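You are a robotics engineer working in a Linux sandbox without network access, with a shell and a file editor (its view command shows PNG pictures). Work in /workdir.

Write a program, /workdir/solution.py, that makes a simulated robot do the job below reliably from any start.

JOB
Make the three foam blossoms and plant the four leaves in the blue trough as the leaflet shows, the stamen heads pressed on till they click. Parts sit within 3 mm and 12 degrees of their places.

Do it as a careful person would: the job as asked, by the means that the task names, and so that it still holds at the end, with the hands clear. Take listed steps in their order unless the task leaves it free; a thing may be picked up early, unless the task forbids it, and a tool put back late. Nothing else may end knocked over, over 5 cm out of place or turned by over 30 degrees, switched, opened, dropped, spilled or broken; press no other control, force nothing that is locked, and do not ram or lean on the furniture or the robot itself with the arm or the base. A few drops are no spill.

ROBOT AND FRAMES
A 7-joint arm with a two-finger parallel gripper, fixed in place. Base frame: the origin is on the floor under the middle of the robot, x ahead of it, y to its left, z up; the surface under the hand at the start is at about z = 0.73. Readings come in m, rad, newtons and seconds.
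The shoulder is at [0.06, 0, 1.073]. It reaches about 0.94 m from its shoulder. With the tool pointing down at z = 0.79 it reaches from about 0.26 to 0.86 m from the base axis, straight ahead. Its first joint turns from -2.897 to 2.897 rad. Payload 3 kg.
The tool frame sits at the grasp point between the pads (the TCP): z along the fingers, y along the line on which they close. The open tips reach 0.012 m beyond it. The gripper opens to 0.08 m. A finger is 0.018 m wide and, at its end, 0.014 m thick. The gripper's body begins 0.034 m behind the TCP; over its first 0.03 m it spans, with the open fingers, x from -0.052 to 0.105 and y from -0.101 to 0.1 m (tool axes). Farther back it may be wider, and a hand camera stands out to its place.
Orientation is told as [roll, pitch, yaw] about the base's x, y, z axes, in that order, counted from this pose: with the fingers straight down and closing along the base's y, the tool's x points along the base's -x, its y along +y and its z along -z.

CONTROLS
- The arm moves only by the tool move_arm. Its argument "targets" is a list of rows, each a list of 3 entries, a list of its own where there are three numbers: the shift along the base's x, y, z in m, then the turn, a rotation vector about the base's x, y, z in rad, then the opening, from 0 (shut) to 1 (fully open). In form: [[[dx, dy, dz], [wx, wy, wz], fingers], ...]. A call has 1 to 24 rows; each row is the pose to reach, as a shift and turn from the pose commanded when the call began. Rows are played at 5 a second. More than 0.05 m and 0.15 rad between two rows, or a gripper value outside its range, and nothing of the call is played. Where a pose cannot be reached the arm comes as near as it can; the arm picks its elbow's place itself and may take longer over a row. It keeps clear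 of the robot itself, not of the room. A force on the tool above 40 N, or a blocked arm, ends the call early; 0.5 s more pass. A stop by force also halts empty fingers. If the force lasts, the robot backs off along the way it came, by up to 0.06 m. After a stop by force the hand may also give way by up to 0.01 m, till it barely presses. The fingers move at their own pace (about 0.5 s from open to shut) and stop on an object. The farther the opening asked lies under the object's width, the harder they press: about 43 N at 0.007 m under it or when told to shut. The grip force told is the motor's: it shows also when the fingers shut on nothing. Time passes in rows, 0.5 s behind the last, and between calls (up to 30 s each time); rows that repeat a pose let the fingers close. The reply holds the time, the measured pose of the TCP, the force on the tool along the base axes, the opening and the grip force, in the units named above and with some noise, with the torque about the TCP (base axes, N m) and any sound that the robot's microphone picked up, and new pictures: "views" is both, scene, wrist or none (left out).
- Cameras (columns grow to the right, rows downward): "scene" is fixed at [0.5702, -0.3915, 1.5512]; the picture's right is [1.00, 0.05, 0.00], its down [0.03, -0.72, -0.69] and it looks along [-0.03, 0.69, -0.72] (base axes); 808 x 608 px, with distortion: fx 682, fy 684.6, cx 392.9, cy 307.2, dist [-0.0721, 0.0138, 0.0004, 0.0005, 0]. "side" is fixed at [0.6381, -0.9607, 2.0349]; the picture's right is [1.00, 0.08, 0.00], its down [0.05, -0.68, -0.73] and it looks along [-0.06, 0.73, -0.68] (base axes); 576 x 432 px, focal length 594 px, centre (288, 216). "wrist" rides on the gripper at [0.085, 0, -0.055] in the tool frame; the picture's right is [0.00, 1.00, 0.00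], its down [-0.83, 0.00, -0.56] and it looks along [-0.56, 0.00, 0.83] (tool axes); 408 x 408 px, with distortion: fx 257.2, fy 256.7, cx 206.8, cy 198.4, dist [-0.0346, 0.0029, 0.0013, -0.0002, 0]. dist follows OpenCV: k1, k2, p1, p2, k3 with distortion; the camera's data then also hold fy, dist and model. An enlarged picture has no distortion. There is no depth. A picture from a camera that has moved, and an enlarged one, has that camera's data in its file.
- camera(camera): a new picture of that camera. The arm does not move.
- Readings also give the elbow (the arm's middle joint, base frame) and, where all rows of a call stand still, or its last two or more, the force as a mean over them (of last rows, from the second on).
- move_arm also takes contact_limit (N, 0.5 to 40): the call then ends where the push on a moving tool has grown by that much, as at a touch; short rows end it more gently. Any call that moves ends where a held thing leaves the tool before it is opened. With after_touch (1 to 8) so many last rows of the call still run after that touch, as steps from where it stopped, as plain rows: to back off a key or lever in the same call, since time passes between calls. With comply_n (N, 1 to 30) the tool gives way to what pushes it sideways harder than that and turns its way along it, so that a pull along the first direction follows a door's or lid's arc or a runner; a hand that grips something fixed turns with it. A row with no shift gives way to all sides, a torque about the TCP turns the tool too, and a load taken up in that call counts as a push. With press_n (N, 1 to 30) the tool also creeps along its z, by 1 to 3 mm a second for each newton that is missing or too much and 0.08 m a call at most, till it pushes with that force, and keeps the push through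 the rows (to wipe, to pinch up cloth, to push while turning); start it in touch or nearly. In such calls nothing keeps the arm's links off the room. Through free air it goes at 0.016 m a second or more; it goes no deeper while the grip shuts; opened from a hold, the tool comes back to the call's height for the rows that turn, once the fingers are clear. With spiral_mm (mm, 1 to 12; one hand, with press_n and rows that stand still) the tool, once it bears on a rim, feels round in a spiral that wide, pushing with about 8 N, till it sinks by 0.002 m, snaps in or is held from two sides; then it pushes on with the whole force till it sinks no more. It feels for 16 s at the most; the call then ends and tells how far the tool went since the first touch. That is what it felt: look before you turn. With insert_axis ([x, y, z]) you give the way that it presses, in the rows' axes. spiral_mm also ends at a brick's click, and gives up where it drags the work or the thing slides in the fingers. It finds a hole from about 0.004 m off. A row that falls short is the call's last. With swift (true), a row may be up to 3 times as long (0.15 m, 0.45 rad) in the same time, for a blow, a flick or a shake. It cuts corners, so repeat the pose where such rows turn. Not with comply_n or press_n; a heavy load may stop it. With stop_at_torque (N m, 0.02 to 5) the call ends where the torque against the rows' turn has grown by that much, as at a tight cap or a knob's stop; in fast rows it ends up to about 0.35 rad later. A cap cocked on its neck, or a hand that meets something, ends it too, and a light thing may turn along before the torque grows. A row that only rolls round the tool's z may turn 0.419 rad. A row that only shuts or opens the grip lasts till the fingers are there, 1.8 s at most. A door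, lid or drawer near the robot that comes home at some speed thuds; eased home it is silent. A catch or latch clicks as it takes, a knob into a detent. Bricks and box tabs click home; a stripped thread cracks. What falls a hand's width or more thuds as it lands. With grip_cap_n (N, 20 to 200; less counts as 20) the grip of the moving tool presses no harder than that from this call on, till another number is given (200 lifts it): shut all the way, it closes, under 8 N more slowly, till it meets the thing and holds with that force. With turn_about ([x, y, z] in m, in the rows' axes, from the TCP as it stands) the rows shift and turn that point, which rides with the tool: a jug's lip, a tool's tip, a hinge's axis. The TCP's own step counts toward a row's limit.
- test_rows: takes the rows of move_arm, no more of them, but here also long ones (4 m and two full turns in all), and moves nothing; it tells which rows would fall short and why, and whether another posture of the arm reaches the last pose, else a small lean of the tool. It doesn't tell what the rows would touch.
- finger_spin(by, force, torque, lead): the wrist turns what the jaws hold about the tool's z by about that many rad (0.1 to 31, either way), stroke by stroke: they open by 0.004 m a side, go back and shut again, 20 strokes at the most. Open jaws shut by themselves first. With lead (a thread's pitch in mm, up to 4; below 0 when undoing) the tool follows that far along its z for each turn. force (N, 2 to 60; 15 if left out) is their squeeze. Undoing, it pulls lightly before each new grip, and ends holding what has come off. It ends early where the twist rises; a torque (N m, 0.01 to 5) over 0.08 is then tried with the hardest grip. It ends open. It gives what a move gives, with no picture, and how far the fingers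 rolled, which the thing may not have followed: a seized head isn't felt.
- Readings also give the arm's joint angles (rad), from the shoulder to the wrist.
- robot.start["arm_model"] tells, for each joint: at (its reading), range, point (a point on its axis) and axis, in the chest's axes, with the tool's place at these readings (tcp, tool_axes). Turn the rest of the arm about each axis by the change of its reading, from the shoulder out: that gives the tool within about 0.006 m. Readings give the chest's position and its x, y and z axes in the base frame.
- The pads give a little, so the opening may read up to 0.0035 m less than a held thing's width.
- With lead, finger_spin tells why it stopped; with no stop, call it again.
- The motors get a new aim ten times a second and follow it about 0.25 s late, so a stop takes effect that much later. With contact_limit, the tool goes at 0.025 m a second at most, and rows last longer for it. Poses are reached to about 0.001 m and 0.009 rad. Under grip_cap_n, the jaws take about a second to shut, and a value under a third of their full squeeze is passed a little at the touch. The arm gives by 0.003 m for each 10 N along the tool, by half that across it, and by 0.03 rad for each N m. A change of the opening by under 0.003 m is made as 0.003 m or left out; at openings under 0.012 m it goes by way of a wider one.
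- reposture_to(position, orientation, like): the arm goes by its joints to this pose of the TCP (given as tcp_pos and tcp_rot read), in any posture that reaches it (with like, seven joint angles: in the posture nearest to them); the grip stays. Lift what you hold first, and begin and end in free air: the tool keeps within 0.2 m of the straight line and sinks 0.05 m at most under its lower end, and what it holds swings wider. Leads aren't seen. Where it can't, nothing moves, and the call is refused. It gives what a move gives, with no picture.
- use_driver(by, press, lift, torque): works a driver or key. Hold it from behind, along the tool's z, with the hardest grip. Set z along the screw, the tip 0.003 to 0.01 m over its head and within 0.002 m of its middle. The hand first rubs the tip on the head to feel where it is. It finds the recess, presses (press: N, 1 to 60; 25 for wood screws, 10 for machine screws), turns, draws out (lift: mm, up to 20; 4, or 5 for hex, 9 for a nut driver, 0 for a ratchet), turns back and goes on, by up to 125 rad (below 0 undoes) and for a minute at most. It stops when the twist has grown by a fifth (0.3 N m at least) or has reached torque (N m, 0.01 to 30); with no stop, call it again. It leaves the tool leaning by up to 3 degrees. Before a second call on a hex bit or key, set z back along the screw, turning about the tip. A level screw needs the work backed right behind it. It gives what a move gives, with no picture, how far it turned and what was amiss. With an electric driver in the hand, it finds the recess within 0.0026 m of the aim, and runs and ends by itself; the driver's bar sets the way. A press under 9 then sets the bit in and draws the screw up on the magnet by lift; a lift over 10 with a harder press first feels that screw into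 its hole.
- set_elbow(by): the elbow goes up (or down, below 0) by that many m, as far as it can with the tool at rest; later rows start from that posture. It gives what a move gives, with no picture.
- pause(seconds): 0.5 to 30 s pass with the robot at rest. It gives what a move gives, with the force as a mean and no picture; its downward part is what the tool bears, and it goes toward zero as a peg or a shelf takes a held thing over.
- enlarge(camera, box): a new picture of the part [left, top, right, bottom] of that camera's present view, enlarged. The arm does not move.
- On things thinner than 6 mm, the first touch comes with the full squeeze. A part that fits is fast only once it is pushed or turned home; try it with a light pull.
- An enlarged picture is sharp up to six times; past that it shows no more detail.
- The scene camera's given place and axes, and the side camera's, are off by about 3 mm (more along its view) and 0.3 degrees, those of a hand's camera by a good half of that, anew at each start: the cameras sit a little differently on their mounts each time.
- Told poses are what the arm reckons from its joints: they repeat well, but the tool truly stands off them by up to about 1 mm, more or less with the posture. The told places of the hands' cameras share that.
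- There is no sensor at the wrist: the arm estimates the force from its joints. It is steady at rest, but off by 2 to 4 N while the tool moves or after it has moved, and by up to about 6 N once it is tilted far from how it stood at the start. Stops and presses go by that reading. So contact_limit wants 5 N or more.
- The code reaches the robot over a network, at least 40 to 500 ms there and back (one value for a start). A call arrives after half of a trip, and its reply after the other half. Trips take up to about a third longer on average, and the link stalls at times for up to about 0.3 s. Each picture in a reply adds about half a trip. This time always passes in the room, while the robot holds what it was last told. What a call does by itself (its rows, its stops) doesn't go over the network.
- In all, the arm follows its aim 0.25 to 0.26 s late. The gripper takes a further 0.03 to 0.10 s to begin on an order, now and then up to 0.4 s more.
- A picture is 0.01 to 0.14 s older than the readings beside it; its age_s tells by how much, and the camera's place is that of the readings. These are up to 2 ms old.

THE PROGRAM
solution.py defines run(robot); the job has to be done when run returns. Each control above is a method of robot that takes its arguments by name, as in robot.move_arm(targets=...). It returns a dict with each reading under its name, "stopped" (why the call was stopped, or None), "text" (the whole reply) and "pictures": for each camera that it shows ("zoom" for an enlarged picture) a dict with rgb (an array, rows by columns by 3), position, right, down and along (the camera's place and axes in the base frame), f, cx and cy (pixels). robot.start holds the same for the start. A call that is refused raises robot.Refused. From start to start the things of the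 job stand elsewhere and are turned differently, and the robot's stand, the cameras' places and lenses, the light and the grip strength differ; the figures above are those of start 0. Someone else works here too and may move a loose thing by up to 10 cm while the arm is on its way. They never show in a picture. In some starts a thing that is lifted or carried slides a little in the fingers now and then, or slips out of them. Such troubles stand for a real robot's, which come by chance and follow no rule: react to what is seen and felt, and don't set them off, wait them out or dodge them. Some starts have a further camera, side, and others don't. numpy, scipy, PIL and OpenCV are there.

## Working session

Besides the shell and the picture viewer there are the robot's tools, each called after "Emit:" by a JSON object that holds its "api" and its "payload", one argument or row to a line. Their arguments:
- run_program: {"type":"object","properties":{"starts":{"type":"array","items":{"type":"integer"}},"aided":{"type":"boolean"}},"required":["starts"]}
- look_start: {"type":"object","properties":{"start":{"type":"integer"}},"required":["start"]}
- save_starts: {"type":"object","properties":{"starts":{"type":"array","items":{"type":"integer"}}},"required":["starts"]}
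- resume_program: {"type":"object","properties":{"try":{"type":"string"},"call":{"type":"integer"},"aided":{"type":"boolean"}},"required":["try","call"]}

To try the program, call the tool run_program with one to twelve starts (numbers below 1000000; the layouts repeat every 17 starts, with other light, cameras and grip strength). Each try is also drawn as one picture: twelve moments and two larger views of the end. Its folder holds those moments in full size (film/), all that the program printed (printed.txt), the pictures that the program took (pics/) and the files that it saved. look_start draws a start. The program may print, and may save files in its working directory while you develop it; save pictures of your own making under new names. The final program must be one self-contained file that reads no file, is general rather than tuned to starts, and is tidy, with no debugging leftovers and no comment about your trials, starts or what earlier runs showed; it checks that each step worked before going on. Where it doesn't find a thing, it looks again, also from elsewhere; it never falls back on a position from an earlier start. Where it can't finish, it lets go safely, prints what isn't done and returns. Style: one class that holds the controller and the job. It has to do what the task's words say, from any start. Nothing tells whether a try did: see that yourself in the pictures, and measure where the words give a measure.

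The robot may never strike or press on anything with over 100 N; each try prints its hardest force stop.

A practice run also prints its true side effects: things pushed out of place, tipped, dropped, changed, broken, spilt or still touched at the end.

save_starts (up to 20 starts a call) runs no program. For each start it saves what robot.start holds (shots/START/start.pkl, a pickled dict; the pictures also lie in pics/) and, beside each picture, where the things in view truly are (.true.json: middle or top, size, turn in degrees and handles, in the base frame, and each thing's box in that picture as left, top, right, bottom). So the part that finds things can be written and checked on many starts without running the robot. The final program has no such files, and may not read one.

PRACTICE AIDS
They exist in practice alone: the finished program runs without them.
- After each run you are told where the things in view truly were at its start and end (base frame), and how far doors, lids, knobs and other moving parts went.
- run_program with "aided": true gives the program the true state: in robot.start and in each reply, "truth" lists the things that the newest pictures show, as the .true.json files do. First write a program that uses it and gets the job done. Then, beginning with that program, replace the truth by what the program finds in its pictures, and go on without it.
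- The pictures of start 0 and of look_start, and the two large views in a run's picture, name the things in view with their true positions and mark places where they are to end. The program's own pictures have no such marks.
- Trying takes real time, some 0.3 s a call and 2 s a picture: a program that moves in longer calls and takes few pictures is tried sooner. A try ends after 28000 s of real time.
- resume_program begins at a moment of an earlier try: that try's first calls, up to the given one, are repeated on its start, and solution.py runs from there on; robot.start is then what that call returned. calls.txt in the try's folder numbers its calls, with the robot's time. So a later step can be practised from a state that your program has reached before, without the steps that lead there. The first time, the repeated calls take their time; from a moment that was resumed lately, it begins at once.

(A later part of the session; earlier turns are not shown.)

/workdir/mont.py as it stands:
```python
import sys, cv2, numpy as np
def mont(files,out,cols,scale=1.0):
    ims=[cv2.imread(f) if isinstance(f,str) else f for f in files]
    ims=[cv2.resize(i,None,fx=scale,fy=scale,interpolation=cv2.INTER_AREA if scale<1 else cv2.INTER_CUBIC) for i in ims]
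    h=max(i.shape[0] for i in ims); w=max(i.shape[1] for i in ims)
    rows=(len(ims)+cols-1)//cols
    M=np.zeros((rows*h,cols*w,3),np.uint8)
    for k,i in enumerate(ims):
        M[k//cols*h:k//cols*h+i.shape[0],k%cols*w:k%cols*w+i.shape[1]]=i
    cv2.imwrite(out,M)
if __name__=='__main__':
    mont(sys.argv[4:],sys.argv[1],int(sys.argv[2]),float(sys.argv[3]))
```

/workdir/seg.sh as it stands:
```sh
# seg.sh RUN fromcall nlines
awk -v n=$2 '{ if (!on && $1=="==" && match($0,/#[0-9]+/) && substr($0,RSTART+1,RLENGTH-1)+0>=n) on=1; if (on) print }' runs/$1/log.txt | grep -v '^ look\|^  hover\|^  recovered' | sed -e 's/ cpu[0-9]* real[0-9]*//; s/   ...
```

View /workdir/v/a.png

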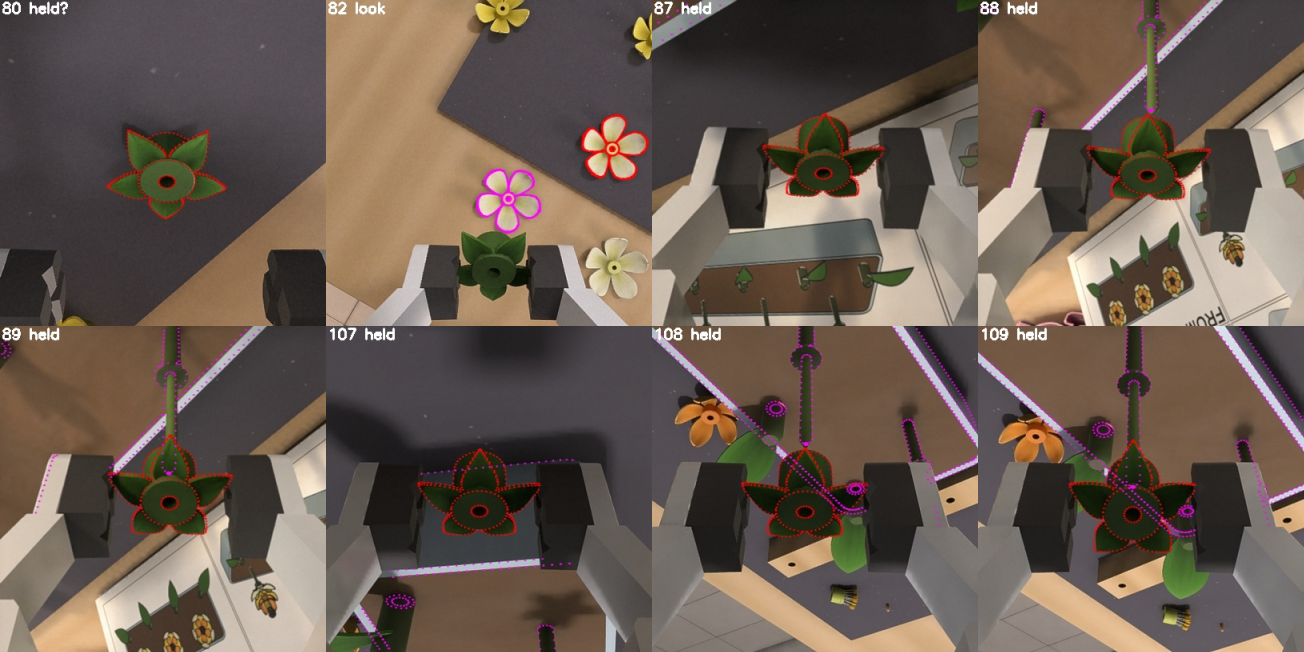

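```bash
cd /workdir; sh seg.sh 033_start26 1337 22 | cut -c1-140; sh seg.sh 033_start30 1283 7| cut -c1-140;  sh seg.sh 033_start24 1337 3| cut -c1-140
```

```text
== stamen head of blossom 1 #1337 ln17 w50.4 g0.0 F[0.8 -0.9 -0.8]
 plan 0.5s xyz[257. -54.1 -33.3] yaw-52.5 tilt83.3 -> home xyz[-95. 22. 64.1] yaw160.0 tilt0.0 c3.6 G [7.6 6.4 19.6] th60 ln23 w17
 held moved5.8 [13.7 -2.7 19.9] xyz[256.8 -50.6 10. ] yaw-44.0 tilt82.6 fit0.81 n1 d191 #1359 ln23 w16.4 g15.4 F[1. -1.6 -1.7]
 held moved0.4 [13.7 -2.6 20. ] xyz[-94.7 21.6 79.1] yaw100.9 tilt0.9 fit0.86 n1 d192 #1366 ln59 w16.4 g15.5 F[3.7 -1.1 -1.7]
 slack [-0.2 -0.4 -0.5] fit0.96
 held moved10.0 [8.2 -2.2 24.8] xyz[-89.8 17.7 67.4] yaw96.2 tilt12.4 fit0.52 n25 d193 #1373 ln59 w16.4 g15.1 F[3. -1.8 -3. ]
 held moved4.2 [8.4 -2.2 25. ] xyz[-90.5 16.5 81.1] yaw94.5 tilt31.3 fit0.83 n25 d194 #1375 ln59 w16.4 g15.7 F[3.3 0.6 -1.6]
 lower False #1375 ln59 w16.4 g15.7 F[3.3 0.6 -1.6]
 held moved1.0 [8.6 -2.3 25.2] xyz[-95.9 22.2 78.6] yaw78.6 tilt3.8 fit0.79 n1 d195 #1380 ln27 w16.4 g15.8 F[1.3 -0.6 -1.1]
 slack [-0.6 -0.4 -0.5] fit0.96
 held moved0.3 [8.6 -2.3 25.2] xyz[-96.8 22.1 65.4] yaw79.8 tilt1.4 fit0.80 n1 d196 #1387 ln31 w16.4 g15.6 F[1.8 -1.1 -1.1]
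 lower True #1388 ln31 w16.4 g15.8 F[2.1 -0.6 -1.2]
 slack [-0.3 -0.2 -0.6] fit0.95
 slack [-0.5 0.1 -0.2] fit0.99
 SITS d2.0 a5.6/0.1 xyz[-96.3 22. 64. ] yaw78.2 tilt5.6 fit0.99 n3 d197
 press 0 #1418 ln0 w0.0 g12.9 F[1.6 -0.1 -2. ]
 press 0 #1434 ln0 w0.0 g12.8 F[2.8 -1.4 -0.8]
 press 0 #1445 ln0 w0.0 g12.6 F[1.2 -0.4 -1. ]
 review stamen head of blossom 1 #1445
 slack [-0.4 0.6 -0.2] fit1.00
 slack [-0.3 0.7 -0.1] fit1.00
 !! sits badly d2.0 a5.6/0.1 xyz[-96.3 22. 64. ] yaw78.2 tilt5.6 fit1.00 n3 d198
== stamen head of blossom 3 #1283 ln0 w0.0 g24.5 F[-1.2 -0.4 1. ]
 plan 0.4s xyz[418.4 -124.5 -40.4] yaw50.4 tilt84.3 -> home xyz[92.7 20.8 64.1] yaw39.7 tilt0.0 c2.8 G [4.7 -8.2 18.3] th70 ln14 w17
 held moved4.2 [14.1 -2.1 16. ] xyz[420.2 -122.6 4. ] yaw55.6 tilt82.5 fit0.86 n1 d188 #1306 ln15 w16.3 g18.3 F[-0.7 -0.1 -0.3]
 held moved1.3 [14.1 -2.2 16. ] xyz[92.9 21. 79.2] yaw33.8 tilt0.8 fit0.87 n1 d189 #1312 ln68 w16.3 g18.0 F[0.9 2.9 2.5]
 slack [0.1 -0.2 0.2] fit0.87
 !! study_held the stamen head can't be made out in the fingers | #1319 ln67 w16.3 g18.7 F[0. 1.6 3.7] fit0.42 n25 d190
== stamen head of blossom 3 #1330 ln34 w25.2 g0.1 F[-0.4 -1.9 -0.7]
== stamen head of blossom 3 #1337 ln29 w0.0 g0.1 F[2.5 1.5 3. ]
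 plan 0.3s xyz[388. -110. -40.2] yaw-21.0 tilt84.9 -> home xyz[94. 23.7 64.1] yaw79.9 tilt0.0 c4.9 G [-1.7 -9.8 21.7] th80 ln12 w17
 held moved1.6 [19.9 -0.5 13.6] xyz[388.7 -110. 4.8] yaw-18.8 tilt82.7 fit0.83 n1 d185 #1371 ln11 w16.0 g20.5 F[1.6 -1.5 -0.5]
```

```bash
cd /workdir/runs; python ../mont.py ../v/a.png 4 0.8 033_start26/d19{1,2,3,6,7,8}.jpg 033_start30/d1{89,90}.jpg
```

```text
(no output)
```

View /workdir/v/a.png

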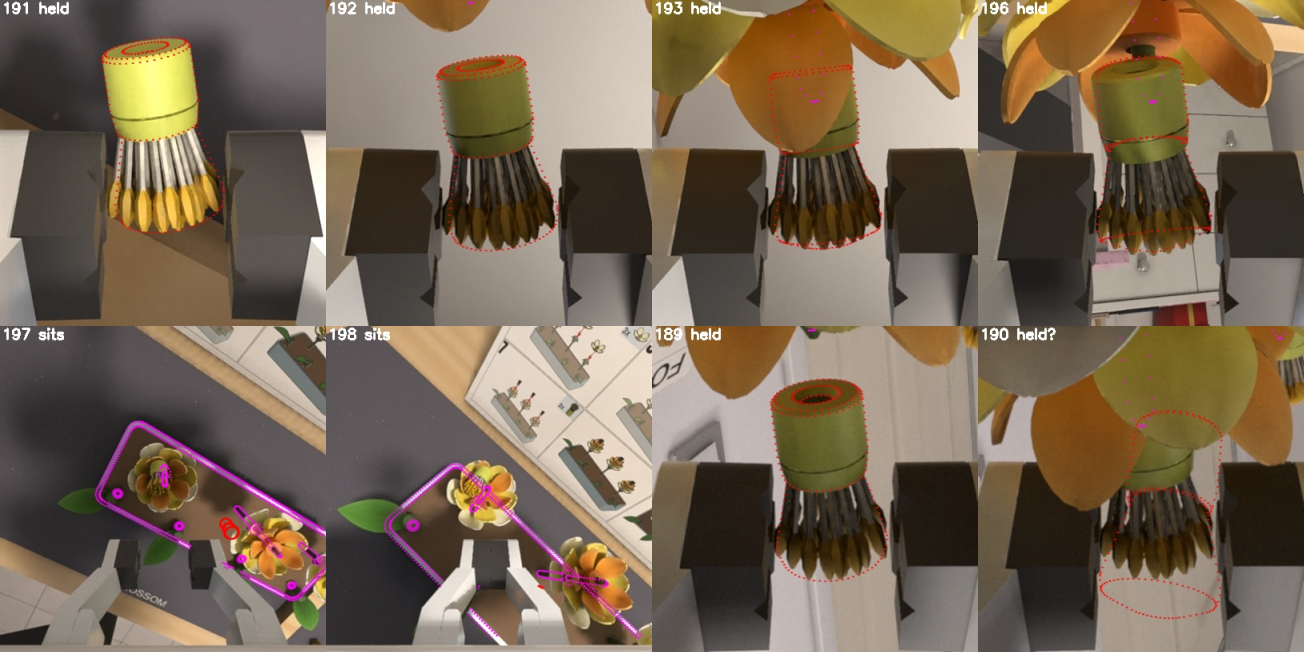

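```bash
cd /workdir && wc -l src/*.py dbg.py
```

```text
   142 src/a_geom.py
    68 src/b_kit.py
   101 src/c_view.py
    59 src/d_fit.py
    74 src/e_find.py
    68 src/f_arm.py
   138 src/g_room.py
    65 src/h_parts.py
   217 src/i_search.py
   252 src/j_grasp.py
   290 src/p_ctrl.py
    92 src/q_job.py
   293 src/r_hand.py
     4 src/z_run.py
    86 dbg.py
  1949 total
```

```bash
cd /workdir && cat src/r_hand.py
```

```text
    # ------------------------------------------------------------ handling

    def go(self, goal, posture):
        """Goes through free air to the pose, in a posture like the given one."""
        self.travel(solve(self.arm, goal, posture[None], 12)[0][0])
        if not self.move(goal, rest=1):
            raise Trouble("the hand met something")

    def come_over(self, point):
        """Brings the tool to the point, pointing down."""
        tools = np.array([pose(point) @ spin(yaw) @ POINTING_DOWN for yaw in range(0, 360, 30)])
        postures, cost = self.best_postures(tools, self.things())
        cost += 9 * (hand_gap(tools, self.opening, self.things()) < 0)
        self.go(tools[cost.argmin()], postures[cost.argmin()])

    def take(self, part, placing):
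        """Has a last look at the part from just over it, grips it and lifts it."""
        grasp, name = placing.grasp, NAMES[part.kind]
        self.set_fingers(grasp.spread)
        self.go(part.pose @ grasp.tools @ pose(UP * -APPROACH), placing.first)
        fit = refine(MODELS[part.kind], part.pose, [self.snap(middle_of(part), 0.045)], (2.5, 1.5, 1, 0.7, 0.5),
                     shift=(0.6, 0.6, 0.15), tilt=0.4, twist=1)
        if fit.fit < 0.55:
            raise Trouble(f"the {name} is not where it was")
        part.pose, goal = fit.pose, fit.pose @ grasp.tools
        self.align(goal @ pose(UP * -0.02))
        if not self.move(goal, 0.005, 1, contact_limit=10) and distance(self.tool, goal) > 2 * MM:
            self.move(goal @ pose(UP * -APPROACH), 0.008)
            raise Trouble(f"the fingers met something beside the {name}")
        self.set_fingers(grasp.grip)
        self.loose = [other for other in self.loose if other is not part]
        self.held, part.grasp = part, grasp
        part.in_hand = part.seat = grasp.askew @ inverse(self.tool) @ part.pose
        self.move(shifted(self.tool, UP * 0.02), 0.005)
        self.move(shifted(self.tool, UP * 0.025), 0.012, 1)
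        self.study_held()

    def gripping(self):
        return self.reply["finger_force"] > 0.8 and self.reply["grip_width"] > 0.2 * self.held.grasp.width

    def study_held(self):
        """Measures how the part sits in the fingers; gives how far it has shifted there."""
        part = self.held
        model, before, leaf = MODELS[part.kind], part.in_hand, part.kind == "leaf"
        part.pose = self.tool @ before
        if not self.gripping():
            raise Trouble(f"the {NAMES[part.kind]} is not in the fingers")
        view = self.snap(middle_of(part), 0.022 if part.kind == "head" else 0.04)
        squash = max(0, 0.93 - self.reply["grip_width"] / part.grasp.width) * (part.kind != "head")
        doubt = (2, 2, 2) if leaf else (1.2, 1.2, 0.15 if part.kind == "head" else 0.8)
        best = Record(fit=-1)
        for drop, tip in [(drop, tip) for drop in (0, 3, 6, 10, -3) for tip in (0, -0.2, 0.2, -0.45, 0.45)]:
            guess = shifted(view.tool @ turn([0, tip, 0]) @ part.seat, -UP * drop * MM)
            fit = Record(pose=guess)
            for _ in range(1 + leaf):
                fit = refine(model, fit.pose, [view], shift=doubt, tilt=6, twist=6, axis=view.tool[:3, 1], squash=squash,
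                             squash_doubt=0.1 * squash + 1e-5)
            if fit.fit > best.fit + (0.01 if leaf else 0.05):
                best, seat = fit, inverse(view.tool) @ (fit.pose if leaf else guess)
            if best.fit > (0.86 if leaf else 0.78):
                break
        if best.fit < 0.5:
            raise Trouble(f"the {NAMES[part.kind]} can't be made out in the fingers")
        part.in_hand, part.seat = inverse(view.tool) @ best.pose, seat
        if leaf and part.grasp.grip == 0 and self.reply["grip_width"] > 4 * MM and abs(part.in_hand[1, 2]) < 0.12:
            part.in_hand = pose(part.in_hand[:3, 3] * [1, 0, 1], frame(part.in_hand[:3, 2] * [1, 0, 1], part.in_hand[:3, 0]))
        part.pose = view.tool @ part.in_hand
        return distance(before, part.in_hand) + 0.012 * np.linalg.norm(rotation_between(before, part.in_hand))

    def hover(self, slot, aside):
        """Brings the held part over the best target that its seat in the fingers allows."""
        part, measured = self.held, False
        for tries_left in range(5, -1, -1):
            grasp = Record(tools=inverse(part.in_hand)[None], cost=np.zeros(1), spread=part.grasp.spread[None])
            placing = self.best_placing(part, grasp, self.targets(slot, part))
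            if not placing:
                raise Trouble(f"no way to set the {NAMES[part.kind]} down")
            target = placing.target
            self.go(shifted(target.pose, target.way * (target.rise + HOVER)) @ inverse(part.in_hand), placing.last)
            if self.study_held() > 2 * MM and tries_left:
                continue
            slack = np.zeros(3) if target.role == "rest" else self.slack(target.pose[:3, 3])
            if slack is not None or measured or not tries_left:
                break
            self.follow_trough()
            measured = True
        aside = frame(target.way, (self.tool @ self.camera)[:3, 2])[:, :2] @ aside
        target.pose = shifted(target.pose, (0 if slack is None else slack) - aside)
        self.align(shifted(target.pose, target.way * (target.rise + HOVER)) @ inverse(part.in_hand))
        return target

    def lower(self, target):
        """Lowers the held part to the target. False, and back up, if it missed the pin or the hole."""
        part, start = self.held, self.tool
        goal = target.pose @ inverse(part.in_hand)
        if target.rise > 0:
            entered = shifted(goal, target.way * max(0.0, target.rise - 4.5 * MM))
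            self.move(entered, 0.004, 1, contact_limit=7)
            if distance(self.tool, entered) > 2.5 * MM or self.study_held() > 3 * MM:
                self.move(start, 0.005, 1)
                self.study_held()
                return False
        self.move(goal, 0.005, 1, contact_limit=7)
        return True

    def press(self, slot):
        """Presses on the stamen head with the tips of the shut fingers, step by step, till it clicks."""
        self.set_fingers(0)
        top = (self.trough @ slot.pose)[:3, 3] + UP * (HEAD_HEIGHT + PAD_TIP)
        self.come_over(top + UP * 0.015)
        self.move(shifted(self.tool, top + UP * 0.005 - self.tool[:3, 3]), 0.005, 2)
        clicks, idle, steps = self.clicks, self.reply["wrist_force"][2], 0
        while (self.clicks == clicks and steps < 13 and self.reply["wrist_force"][2] - idle < 30
               and self.tool[2, 3] > top[2] - 0.006 and not self.reply["stopped"]):
            self.step(-2 * MM)
            steps += 1
        self.step(steps * 2 * MM + 0.015)

    def let_go(self):
        part = self.held
        self.set_fingers(part.grasp.spread)
        self.held, part.pose = None, self.tool @ part.in_hand
        self.loose.append(part)
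        self.move(backed_off(self.tool), 0.008, 1)

    def put(self, slot):
        """Sets the held part down in the slot or on its way there, and gives the target."""
        for aside in TRIES:
            target = self.hover(slot, aside)
            if self.lower(target):
                self.let_go()
                return target
        raise Trouble(f"the {NAMES[self.held.kind]} keeps missing its place")

    def recover(self):
        """Gets the hand free and empty after a step that failed, and finds out where the part is."""
        part = self.held
        self.step(0.03, 4)
        if part and self.gripping():
            spot = self.free_spots(self.tool[:3, 3])[0]
            self.come_over(spot + UP * 0.075)
            lowest = min(part_points(part, self.tool @ part.in_hand)[:, 2].min(), self.tool[2, 3] - PAD_TIP)
            self.move(shifted(self.tool, UP * (spot[2] + 0.004 - lowest)), 0.005, 1, contact_limit=6)
            self.let_go()
            self.scan(spot)
        elif part:
            self.held = None
            self.set_fingers(part.grasp.spread + 0.01)
            known = sum(other.kind == part.kind and other.sure for other in self.loose)
            self.scan(middle_of(part) * [1, 1, 0] + UP * MAT[2, 1])
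            if sum(other.kind == part.kind and other.sure for other in self.loose) <= known:
                self.survey()

    # ------------------------------------------------------------ the job

    def lies_flat(self, part):
        point = part.pose[:3, 3]
        return (part.kind in LAYERS and part.sure and angle(part.pose[:3, 2], UP) < 6
                and abs(point[2] - support_height(point)) < 4 * MM and np.ptp(support_height(part_points(part))) == 0)

    def pick_out(self, slot):
        """A loose part for the slot, whose pose is known well enough to take it; first those in the way."""
        def effort(part):
            middle = middle_of(part)
            in_the_way = 20 * (box_gap(middle * [1, 1, 0], TROUGH) <= 0) + 2 * (box_gap(middle, LANE) < 0)
            return (0.5 * self.setbacks(part) + 0.2 * np.linalg.norm(middle - slot.pose[:3, 3])
                    + (-in_the_way if part.sure else 2))

        searches = 0
        for _ in range(12):
            choice = [part for part in self.loose if part.kind == slot.kind and part.sure
                      or not part.sure and COLOURS[part.kind] == COLOURS[slot.kind] and self.setbacks(part) < 3 + searches]
            if not choice:
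                if searches == 2:
                    break
                searches += 1
                self.search()
                continue
            part = min(choice, key=effort)
            point = middle_of(part)
            if self.lies_flat(part) and not self.setbacks(part):
                part.pose = levelled(part.pose, support_height(point))
                return part
            self.inspect(point)
            near = [part for part in self.loose if np.linalg.norm(middle_of(part) - point) < 0.042]
            found = [part for part in near if part.kind == slot.kind and part.sure]
            if found:
                return min(found, key=effort)
            self.awkward.append(point)
            if part.sure:
                self.scan(point)
        raise Missing(f"no {NAMES[slot.kind]} was found")

    def sits_well(self, part, slot, from_here=True):
        """Measures a part that was let go, if need be from two sides; whether it is in its place."""
        views, middle = [], apply(self.trough @ slot.pose, MODELS[part.kind].middle)
        for here in (from_here, False):
            views.append(self.snap(middle, 0.04) if here else self.look(middle, 0.04, 0.14, views, 60))
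            slack = self.slack(middle)
            if slack is None and not here:
                self.follow_trough()
                return self.sits_well(part, slot, False) if from_here else False
            place = shifted(self.trough @ slot.pose, np.zeros(3) if slack is None else slack)
            guesses = [place, part.pose] + [place @ spin(yaw) for yaw in (-14, 14, -28, 28) if part.kind != "head"]
            fit = max((refine(MODELS[part.kind], T, views[-1:], shift=(1, 1, 0.3), tilt=3, twist=8) for T in guesses),
                      key=lambda fit: fit.fit)
            if fit.fit > 0.5:
                part.pose = fit.pose
                if is_at(part.kind, fit.pose, place):
                    return True
        return False

    def plant(self, part, slot):
        self.loose = [other for other in self.loose if other is not part]
        self.planted[slot.name], self.awkward = part, []

    def carry(self, slot):
        """Takes a part as far towards the slot as one grasp allows."""
        part, clicks = self.pick_out(slot), self.clicks
        if slot.name and is_at(part.kind, part.pose, self.trough @ slot.pose):
            return self.plant(part, slot)
        try:
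            placing = self.plan(part, slot)
        finally:
            self.awkward.append(middle_of(part))
        self.take(part, placing)
        if self.put(slot).role == "home" and (part.kind == "head" and self.clicks > clicks or self.sits_well(part, slot)):
            self.plant(part, slot)

    def review(self, slot):
        """Looks whether a part is still in its place; if it isn't, it counts as loose again."""
        if not self.sits_well(self.planted[slot.name], slot, False):
            self.loose.append(self.planted.pop(slot.name))

    def attempt(self, step, slot):
        """Tries a step. Where it fails, the hand is got free for the next."""
        for action in (lambda: step(slot), self.recover, self.recover):
            with suppress(Trouble, self.robot.Refused):
                return action()
        return self.recover()

    def fill(self, slot):
        """Brings a part to the slot, by way of other places where that takes a new grasp, and presses a head on."""
        clicks = self.clicks
        for _ in range(20):
            if slot.name not in self.planted:
                self.attempt(self.carry, slot)
        if slot.name not in self.planted:
            raise Trouble(f"the {slot.name} could not be put in place")
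        for step in (self.press, self.press, self.press, self.review):
            if slot.kind == "head" and self.clicks == clicks:
                self.attempt(step, slot)
        if slot.kind == "head" and self.clicks == clicks and slot.name in self.planted:
            print(f"No click was heard from the {slot.name}.")

    def clear_lane(self):
        """Fetches the parts from behind the trough while the stems are bare, as the blossoms would bar the way."""
        for _ in range(8):
            behind = [part for part in self.loose if part.sure and part.kind != "calyx" and box_gap(middle_of(part), LANE) < 0]
            if behind:
                self.attempt(self.carry, Record(kind=behind[0].kind, name=None, pose=behind[0].pose))

    def complete(self, kind):
        """Does one step of the leaflet, and makes good what has come out of place by its end."""
        slots = [slot for slot in make_slots() if slot.kind == kind]
        for _ in range(4):
            for slot in slots:
                if slot.name not in self.planted:
                    self.fill(slot)
            for slot in slots if kind != "head" else []:
                self.attempt(self.review, slot)
            if all(slot.name in self.planted for slot in slots):
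                return
        raise Trouble(f"a {NAMES[kind]} does not stay in place")

    def build(self):
        try:
            self.find_trough()
            self.survey()
            self.complete("leaf")
            self.clear_lane()
            for kind in (*LAYERS, "head", "leaf"):
                self.complete(kind)
        except (Trouble, Missing, self.robot.Refused) as trouble:
            print(f"Stopped: {trouble}.")
        if self.held:
            with suppress(Trouble):
                self.move(shifted(self.tool, UP * (BENCH[2, 1] - self.tool[2, 3])), 0.005, contact_limit=6)
            self.set_fingers(self.held.grasp.spread)
        self.step(0.04)
        undone = [slot.name for slot in make_slots() if slot.name not in self.planted]
        print("Not done: " + ", ".join(undone) if undone else "All parts are in place.")
```

```bash
cd /workdir && cat src/p_ctrl.py
```

```text
# ---------------------------------------------------------------- the controller and the job

SURVEY = ((-440, 60), (-440, -160), (-250, -160), (-250, 60), (0, 90), (-70, -160), (110, -160), (240, 70), (290, -160),
          (430, -160), (430, 70))


class Trouble(Exception):
    """A step that could not be done as planned."""


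class Missing(Exception):
    """A part that is nowhere to be seen."""


class Florist:
    """Poses are kept in the frame in which the trough was found, which stands at self.world in the robot's base frame."""

    def __init__(self, robot):
        self.robot = robot
        self.trough, self.mount, self.bias, self.clicks = np.eye(4), np.eye(4), np.zeros(3), 0
        self.set_world(np.eye(4), robot.start)
        self.lens = robot.start["pictures"]["wrist"]
        self.camera = inverse(self.tool) @ make_view(self.lens).told
        self.opening = FULL_OPENING
        self.loose, self.planted, self.held, self.awkward = [], {}, None, []
        self.leaflet = LEAFLET + np.array([(-60, 40), (0, 0), (0, 0)]) * MM
        self.random = np.random.default_rng(0)

    # ------------------------------------------------------------ moving

    def set_world(self, world, reply):
        self.world, self.arm = world, make_arm(self.robot.start, world)
        self.note(reply)

    def note(self, reply):
        self.reply, self.posture = reply, np.array(reply["joint angles"])
        told = pose(reply["tcp_pos"], Rotation.from_euler("xyz", reply["tcp_rot"]).as_matrix()) @ POINTING_DOWN
        self.tool = inverse(self.world) @ told
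        self.clicks += bool(re.search("heard:.*(snap|click)", reply.get("text", "")))

    def move(self, goal, pace=0.04, rest=0, **limits):
        """Goes straight to the goal, at so many metres a row. False if it was stopped by a touch."""
        for _ in range(8):
            shift = self.world[:3, :3] @ (goal[:3, 3] - self.tool[:3, 3])
            roll = self.world[:3, :3] @ rotation_between(self.tool, goal)
            count = int(max(np.linalg.norm(shift) / pace, np.linalg.norm(roll) / 0.14)) + 1
            shares = np.minimum(np.arange(1, count + rest + 1) / count, 1)[:24]
            rows = [[list(shift * share), list(roll * share), self.opening / FULL_OPENING] for share in shares]
            self.note(self.robot.move_arm(targets=rows, **limits))
            stopped = self.reply["stopped"]
            if stopped and "held thing" not in stopped:
                return False
            if not stopped and shares[-1] == 1:
                break
        if distance(self.tool, goal) > 0.01:
            raise Trouble("a pose is out of reach")
        return True

    def align(self, goal):
        """Comes as near to the goal as the arm can."""
        for _ in range(4):
            if not self.move(goal, 0.005, 1) or distance(self.tool, goal) < 0.45 * MM:
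                break

    def step(self, rise, rows=3, **limits):
        """Shifts the arm's aim up or down, wherever the tool itself has got to."""
        self.note(self.robot.move_arm(targets=[[[0, 0, rise], [0, 0, 0], self.opening / FULL_OPENING]] * rows, **limits))

    def set_fingers(self, opening, force=20):
        self.opening = float(np.clip(opening, 0, FULL_OPENING))
        for _ in range(4):
            self.step(0, 5, grip_cap_n=force)
            if not self.reply["stopped"]:
                break

    def fixed_points(self):
        return np.concatenate([apply(self.trough, TROUGH_POINTS), leaflet_ends(self.leaflet)]
                              + [part_points(part) for part in self.planted.values()])

    def loose_points(self, but=None):
        return np.concatenate([np.zeros((0, 3))] + [part_points(part) for part in self.loose if part is not but])

    def things(self):
        """Points of the stems and of all parts that are not in the hand."""
        return np.concatenate([self.fixed_points(), self.loose_points()])

    def path_gap(self, path):
        """The least room along a path of postures, relative to what is wanted there."""
        steps = np.concatenate([np.linspace(a, b, int(np.abs(b - a).max() / 0.025) + 2)
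                                for a, b in zip(path, path[1:])])
        tools, things = forward(self.arm, steps)[0], self.things()
        gap = np.minimum(hand_gap(tools, self.opening, things), arm_gap(self.arm, steps, things))
        if self.held:
            load = carried(tools, part_points(self.held, self.held.in_hand)[::3])
            gap = np.minimum(gap, np.minimum(room_gap(load), cKDTree(things).query(load)[0] - 3 * MM).min(1))
        gone = np.r_[0, np.cumsum(np.abs(np.diff(steps, axis=0)).max(1))]
        wanted = np.minimum(0.03, np.minimum(gap[0] + 0.1 * gone, gap[-1] + 0.1 * (gone[-1] - gone)))
        return float((gap - wanted).min())

    def raised(self, posture, height):
        tool = forward(self.arm, posture[None])[0][0]
        inward = unit((self.arm.points[0] - tool[:3, 3]) * [1, 1, 0])
        return solve(self.arm, shifted(tool, (UP + 0.15 * inward) * height), posture[None], 15)[0][0]

    def route(self, posture):
        routes = []
        for first, second in ((0, 0), (0.04, 0.04), (0.09, 0.03), (0.03, 0.09), (0.1, 0.1), (0.17, 0.17), (0.27, 0.27)):
            via = [self.raised(self.posture, first), self.raised(posture, second)] if first else []
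            path = [self.posture] + via + [posture]
            routes.append((self.path_gap(path), path))
            if routes[-1][0] > -3 * MM:
                return path
        gap, path = max(routes, key=lambda route: route[0])
        if gap < -20 * MM:
            raise Trouble("no free way")
        return path

    def travel(self, posture):
        """Goes to the posture through free air, by the joints where the robot will, else in short straight moves."""
        path = self.route(posture)
        steps = [step for a, b in zip(path, path[1:]) for step in np.linspace(a, b, int(np.abs(b - a).max() / 1.0) + 2)[1:]]
        for step in steps:
            goal = self.world @ forward(self.arm, step[None])[0][0] @ POINTING_DOWN
            try:
                self.note(self.robot.reposture_to(position=list(goal[:3, 3]), like=list(step),
                                                  orientation=list(Rotation.from_matrix(goal[:3, :3]).as_euler("xyz"))))
                free = not self.reply["stopped"] or "held thing" in self.reply["stopped"]
            except self.robot.Refused:
                free = all(self.move(tool) for tool in forward(self.arm, np.linspace(self.posture, step, 5)[1:])[0])
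            if not free:
                raise Trouble("the arm was stopped on its way")

    def best_postures(self, tools, things):
        """For each pose the easiest posture that reaches it and keeps clear, and its cost."""
        postures, reached = postures_for(self.arm, tools, self.posture)
        clear = arm_gap(self.arm, postures.reshape(-1, 7), things).reshape(reached.shape) > 0
        cost = 0.12 * np.linalg.norm(postures - self.posture, axis=2) + strain(self.arm, postures)
        cost = np.where(reached & clear, cost, np.inf)
        return postures[np.arange(len(tools)), cost.argmin(1)], cost.min(1)

    # ------------------------------------------------------------ looking

    def snap(self, point, radius):
        """An enlarged picture of the hand camera, of so many metres round the point."""
        lens, size = self.lens, len(self.lens["rgb"])
        local = apply(inverse(self.tool @ self.camera), point)
        depth = max(local[2], 0.03)
        half = int(np.clip(radius / depth * lens["f"], size / 12, size / 2))
        u, v = np.clip(local[:2] / depth * lens["f"] + [lens["cx"], lens["cy"]], half, size - half).astype(int).tolist()
        reply = self.robot.enlarge(camera="wrist", box=[u - half, v - half, u + half, v + half])
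        view = make_view(reply["pictures"]["zoom"])
        view.told = shifted(view.told, -self.bias)
        view.tool = inverse(self.world) @ view.told @ inverse(self.camera)
        view.eye = view.tool @ self.camera @ self.mount
        view.screens = [(view.tool, np.concatenate([finger_boxes(self.reply["grip_width"]), PALM[:1]])),
                        (self.trough, TROUGH[None]), (np.eye(4), RACK[None]), (SHEAR, self.leaflet[None])]
        return view

    def trough_view(self, view, trough):
        """The view with the parts left out that might be mistaken for the edges of the trough, if it stands so."""
        view = Record(**{**vars(view), "covered": view.covered.copy(), "screens": list(view.screens)})
        shown = [(part.kind, trough @ inverse(self.trough) @ part.pose) for part in self.planted.values()]
        shown += [(part.kind, part.pose) for part in self.loose]
        for kind, T in shown + ([(self.held.kind, view.tool @ self.held.in_hand)] if self.held else []):
            if in_picture(view, pixels(view, apply(T, MODELS[kind].hull))).any():
                view.covered |= grown(silhouette(view, MODELS[kind], T), 5)
        view.screens[1] = (trough, TROUGH[None] + [6 * MM, -6 * MM])
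        return view

    def slack(self, point):
        """How far the trough stands off its reckoned place, which differs a little with the arm's posture;
        None if it isn't there."""
        view = self.trough_view(self.snap(point, 0.11), self.trough)
        fit = refine(MODELS["trough"], self.trough, [view], (2, 1.2, 0.7, 0.5), shift=0.6, tilt=0.01, twist=0.01)
        return fit.pose[:3, 3] - self.trough[:3, 3] if fit.fit > 0.7 and distance(fit.pose, self.trough) < 1.5 * MM else None

    def follow_trough(self):
        """Measures the trough anew, as it stands loose, and takes along what is in it."""
        views, fits = [], []
        for reach in (0.3, 0.22):
            views.append(self.look(self.trough[:3, 3], 0.17, reach, views, 60))
        bare = Record(**{**vars(views[0]), "screens": views[0].screens[:1]})
        for guess in (self.trough, inverse(self.world) @ spotted_trough(bare, self.world).pose):
            T = levelled(trough_near(bare, guess).pose, 0)
            fits.append(refine(MODELS["trough"], T, [self.trough_view(view, T) for view in views], shift=1, tilt=0.01, twist=0.5))
        best = max(fits, key=lambda fit: fit.fit)
        if best.fit < 0.6:
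            raise Trouble("the trough was lost from sight")
        shift = levelled(best.pose, 0) @ inverse(self.trough)
        for part in self.planted.values():
            part.pose = shift @ part.pose
        self.trough = shift @ self.trough

    def look(self, point, radius, reach=0.16, earlier=(), steepness=55, pointing=None):
        """Takes the camera to a free place within reach of the point, unlike the earlier views, for a picture."""
        tools = np.array([spin(yaw) @ POINTING_DOWN @ turn([0, pitch, 0]) @ turn([roll, 0, 0]) for yaw in range(0, 360, 30)
                          for pitch in (-0.3, 0, 0.3, 0.6, 0.9) for roll in (-0.4, 0, 0.4)])
        eyes = tools @ self.camera
        tools[:, :3, 3] = point - reach * eyes[:, :3, 2] - eyes[:, :3, 3]
        sights, things = eyes[:, :3, 2], self.things()
        cost = np.maximum(0, steepness - np.degrees(np.arcsin(-sights[:, 2]))) / 20 + self.random.random(len(tools)) / 20
        for view in earlier:
            cost += np.maximum(0, 40 - np.degrees(np.arccos(sights @ unit(point - view.eye[:3, 3]) * 0.999))) / 15
        if pointing is not None:
            cost += 8 * np.linalg.norm(tools[:, :3, 2] - pointing, axis=1) ** 2
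        for side in ((0.02, 0, 0), (-0.02, 0, 0), (0, 0.02, 0), (0, -0.02, 0)):
            cost += screened(point - reach * sights, point + side, ROOM[2:4]) / 2
        cost += 0.1 * np.arccos(np.clip((np.einsum("nij,ij->n", tools[:, :3, :3], self.tool[:3, :3]) - 1) / 2, -1, 1))
        usable = np.flatnonzero(within_reach(self.arm, tools) & (hand_gap(tools, self.opening, things) > 0.015))
        usable = usable[np.argsort(cost[usable])[:30]]
        if len(usable):
            postures, effort = self.best_postures(tools[usable], things)
            if np.isfinite(effort.min()):
                self.travel(postures[np.argmin(cost[usable] + effort)])
                self.step(0, 1)
                return self.snap(point, radius)
        if reach > 0.45:
            raise Trouble("no place to look from")
        return self.look(point, radius, reach + 0.05, earlier, steepness, pointing)

    def find_trough(self):
        """Finds the trough with the room's cameras, then measures it and the hand camera's seat from near by."""
        for name in ("scene", "side", "wrist"):
            if name not in self.robot.start["pictures"]:
                continue
            view = make_view(self.robot.camera(camera=name)["pictures"][name])
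            best = spotted_trough(view, np.eye(4))
            if best.fit > 0.5 and self.measure_trough(levelled(best.pose, SOIL_HEIGHT)):
                view.eye = inverse(best.pose) @ view.told
                return self.find_leaflet(view)
        raise Trouble("the trough was not found")

    def measure_trough(self, world):
        """Looks at the trough with the hand leaning every way, which also tells how the camera sits on the hand."""
        self.set_world(world, self.reply)
        views, tools = [], []
        for lean, degrees in ((0, 0), (50, 90), (50, 160), (50, 220), (0, 180), (50, 320), (50, 20), (0, 0)):
            point = np.array([-0.09 * bearing(degrees)[0] * bool(views), 0, 0.02])
            reach = 0.18 if views else 0.3
            views.append(self.look(point, reach / 2, reach, pointing=unit(bearing(degrees) * np.tan(np.radians(lean)) - UP)))
            tools.append(self.world @ self.tool)
            if len(views) == 1:
                self.set_world(world @ levelled(trough_near(views[0], np.eye(4)).pose, 0), self.reply)
            views[-1].screens[0] = (tools[-1], views[-1].screens[0][1])
        self.camera, bias = camera_seat(tools, [view.told for view in views])
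        self.bias = self.bias + bias
        for view in views:
            view.told = shifted(view.told, -bias)
        world, self.mount, fit = calibrate(views, self.world, self.mount, (5, 3, 2, 1.2, 0.8, 0.5, 0.5))
        self.set_world(world, self.reply)
        return fit > 0.65

    def find_leaflet(self, overview):
        """Narrows down the room that is left free for the leaflet."""
        views = [overview, self.look(np.array([0.19, 0.15, -0.03]), 0.1, 0.24, steepness=60)]
        views[-1].screens.pop()
        best = max((refine(MODELS["leaflet"], pose((x, 0, 0)), views, (8, 5, 3, 2), shift=4, tilt=0.3, twist=0.5)
                    for x in np.arange(-0.06, 0.04, 0.01)), key=lambda fit: fit.fit)
        if best.fit > 0.6:
            self.leaflet = LEAFLET + np.array([best.pose[0, 3] + np.array([-6, 6]) * MM, (0, 0), (0, 0)])

    def sort_out(self, views, point, radius):
        """Replaces what was known of the loose parts about the point by what the views show."""
        self.loose = [part for part in self.loose if np.linalg.norm((middle_of(part) - point)[:2]) > radius]
        known = [make_part("stems", self.trough, True), *self.planted.values()] + [part for part in self.loose if part.sure]
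        self.loose = merged(self.loose, parts_in(views, known, self.random))

    def scan(self, point, radius=0.11):
        self.sort_out([self.look(point, 0.15, 0.27, steepness=80)], point, radius)

    def survey(self, scatter=0.0):
        """Looks over the whole work place for loose parts."""
        self.loose = []
        for x, y in SURVEY + self.random.normal(size=(len(SURVEY), 2)) * scatter:
            self.scan(np.array([x, y, -35]) * MM, 0)

    def search(self):
        """Looks everywhere again, from other places, and also round the stems."""
        self.survey(25)
        for x, y, _ in STEMS:
            self.inspect(apply(self.trough, np.array([x, y, 20]) * MM))

    def inspect(self, point):
        """Finds anew, from two sides, what lies about the point."""
        views = []
        for _ in range(2):
            views.append(self.look(point, 0.06, 0.16, views))
        self.sort_out(views, point, 0.042)
```

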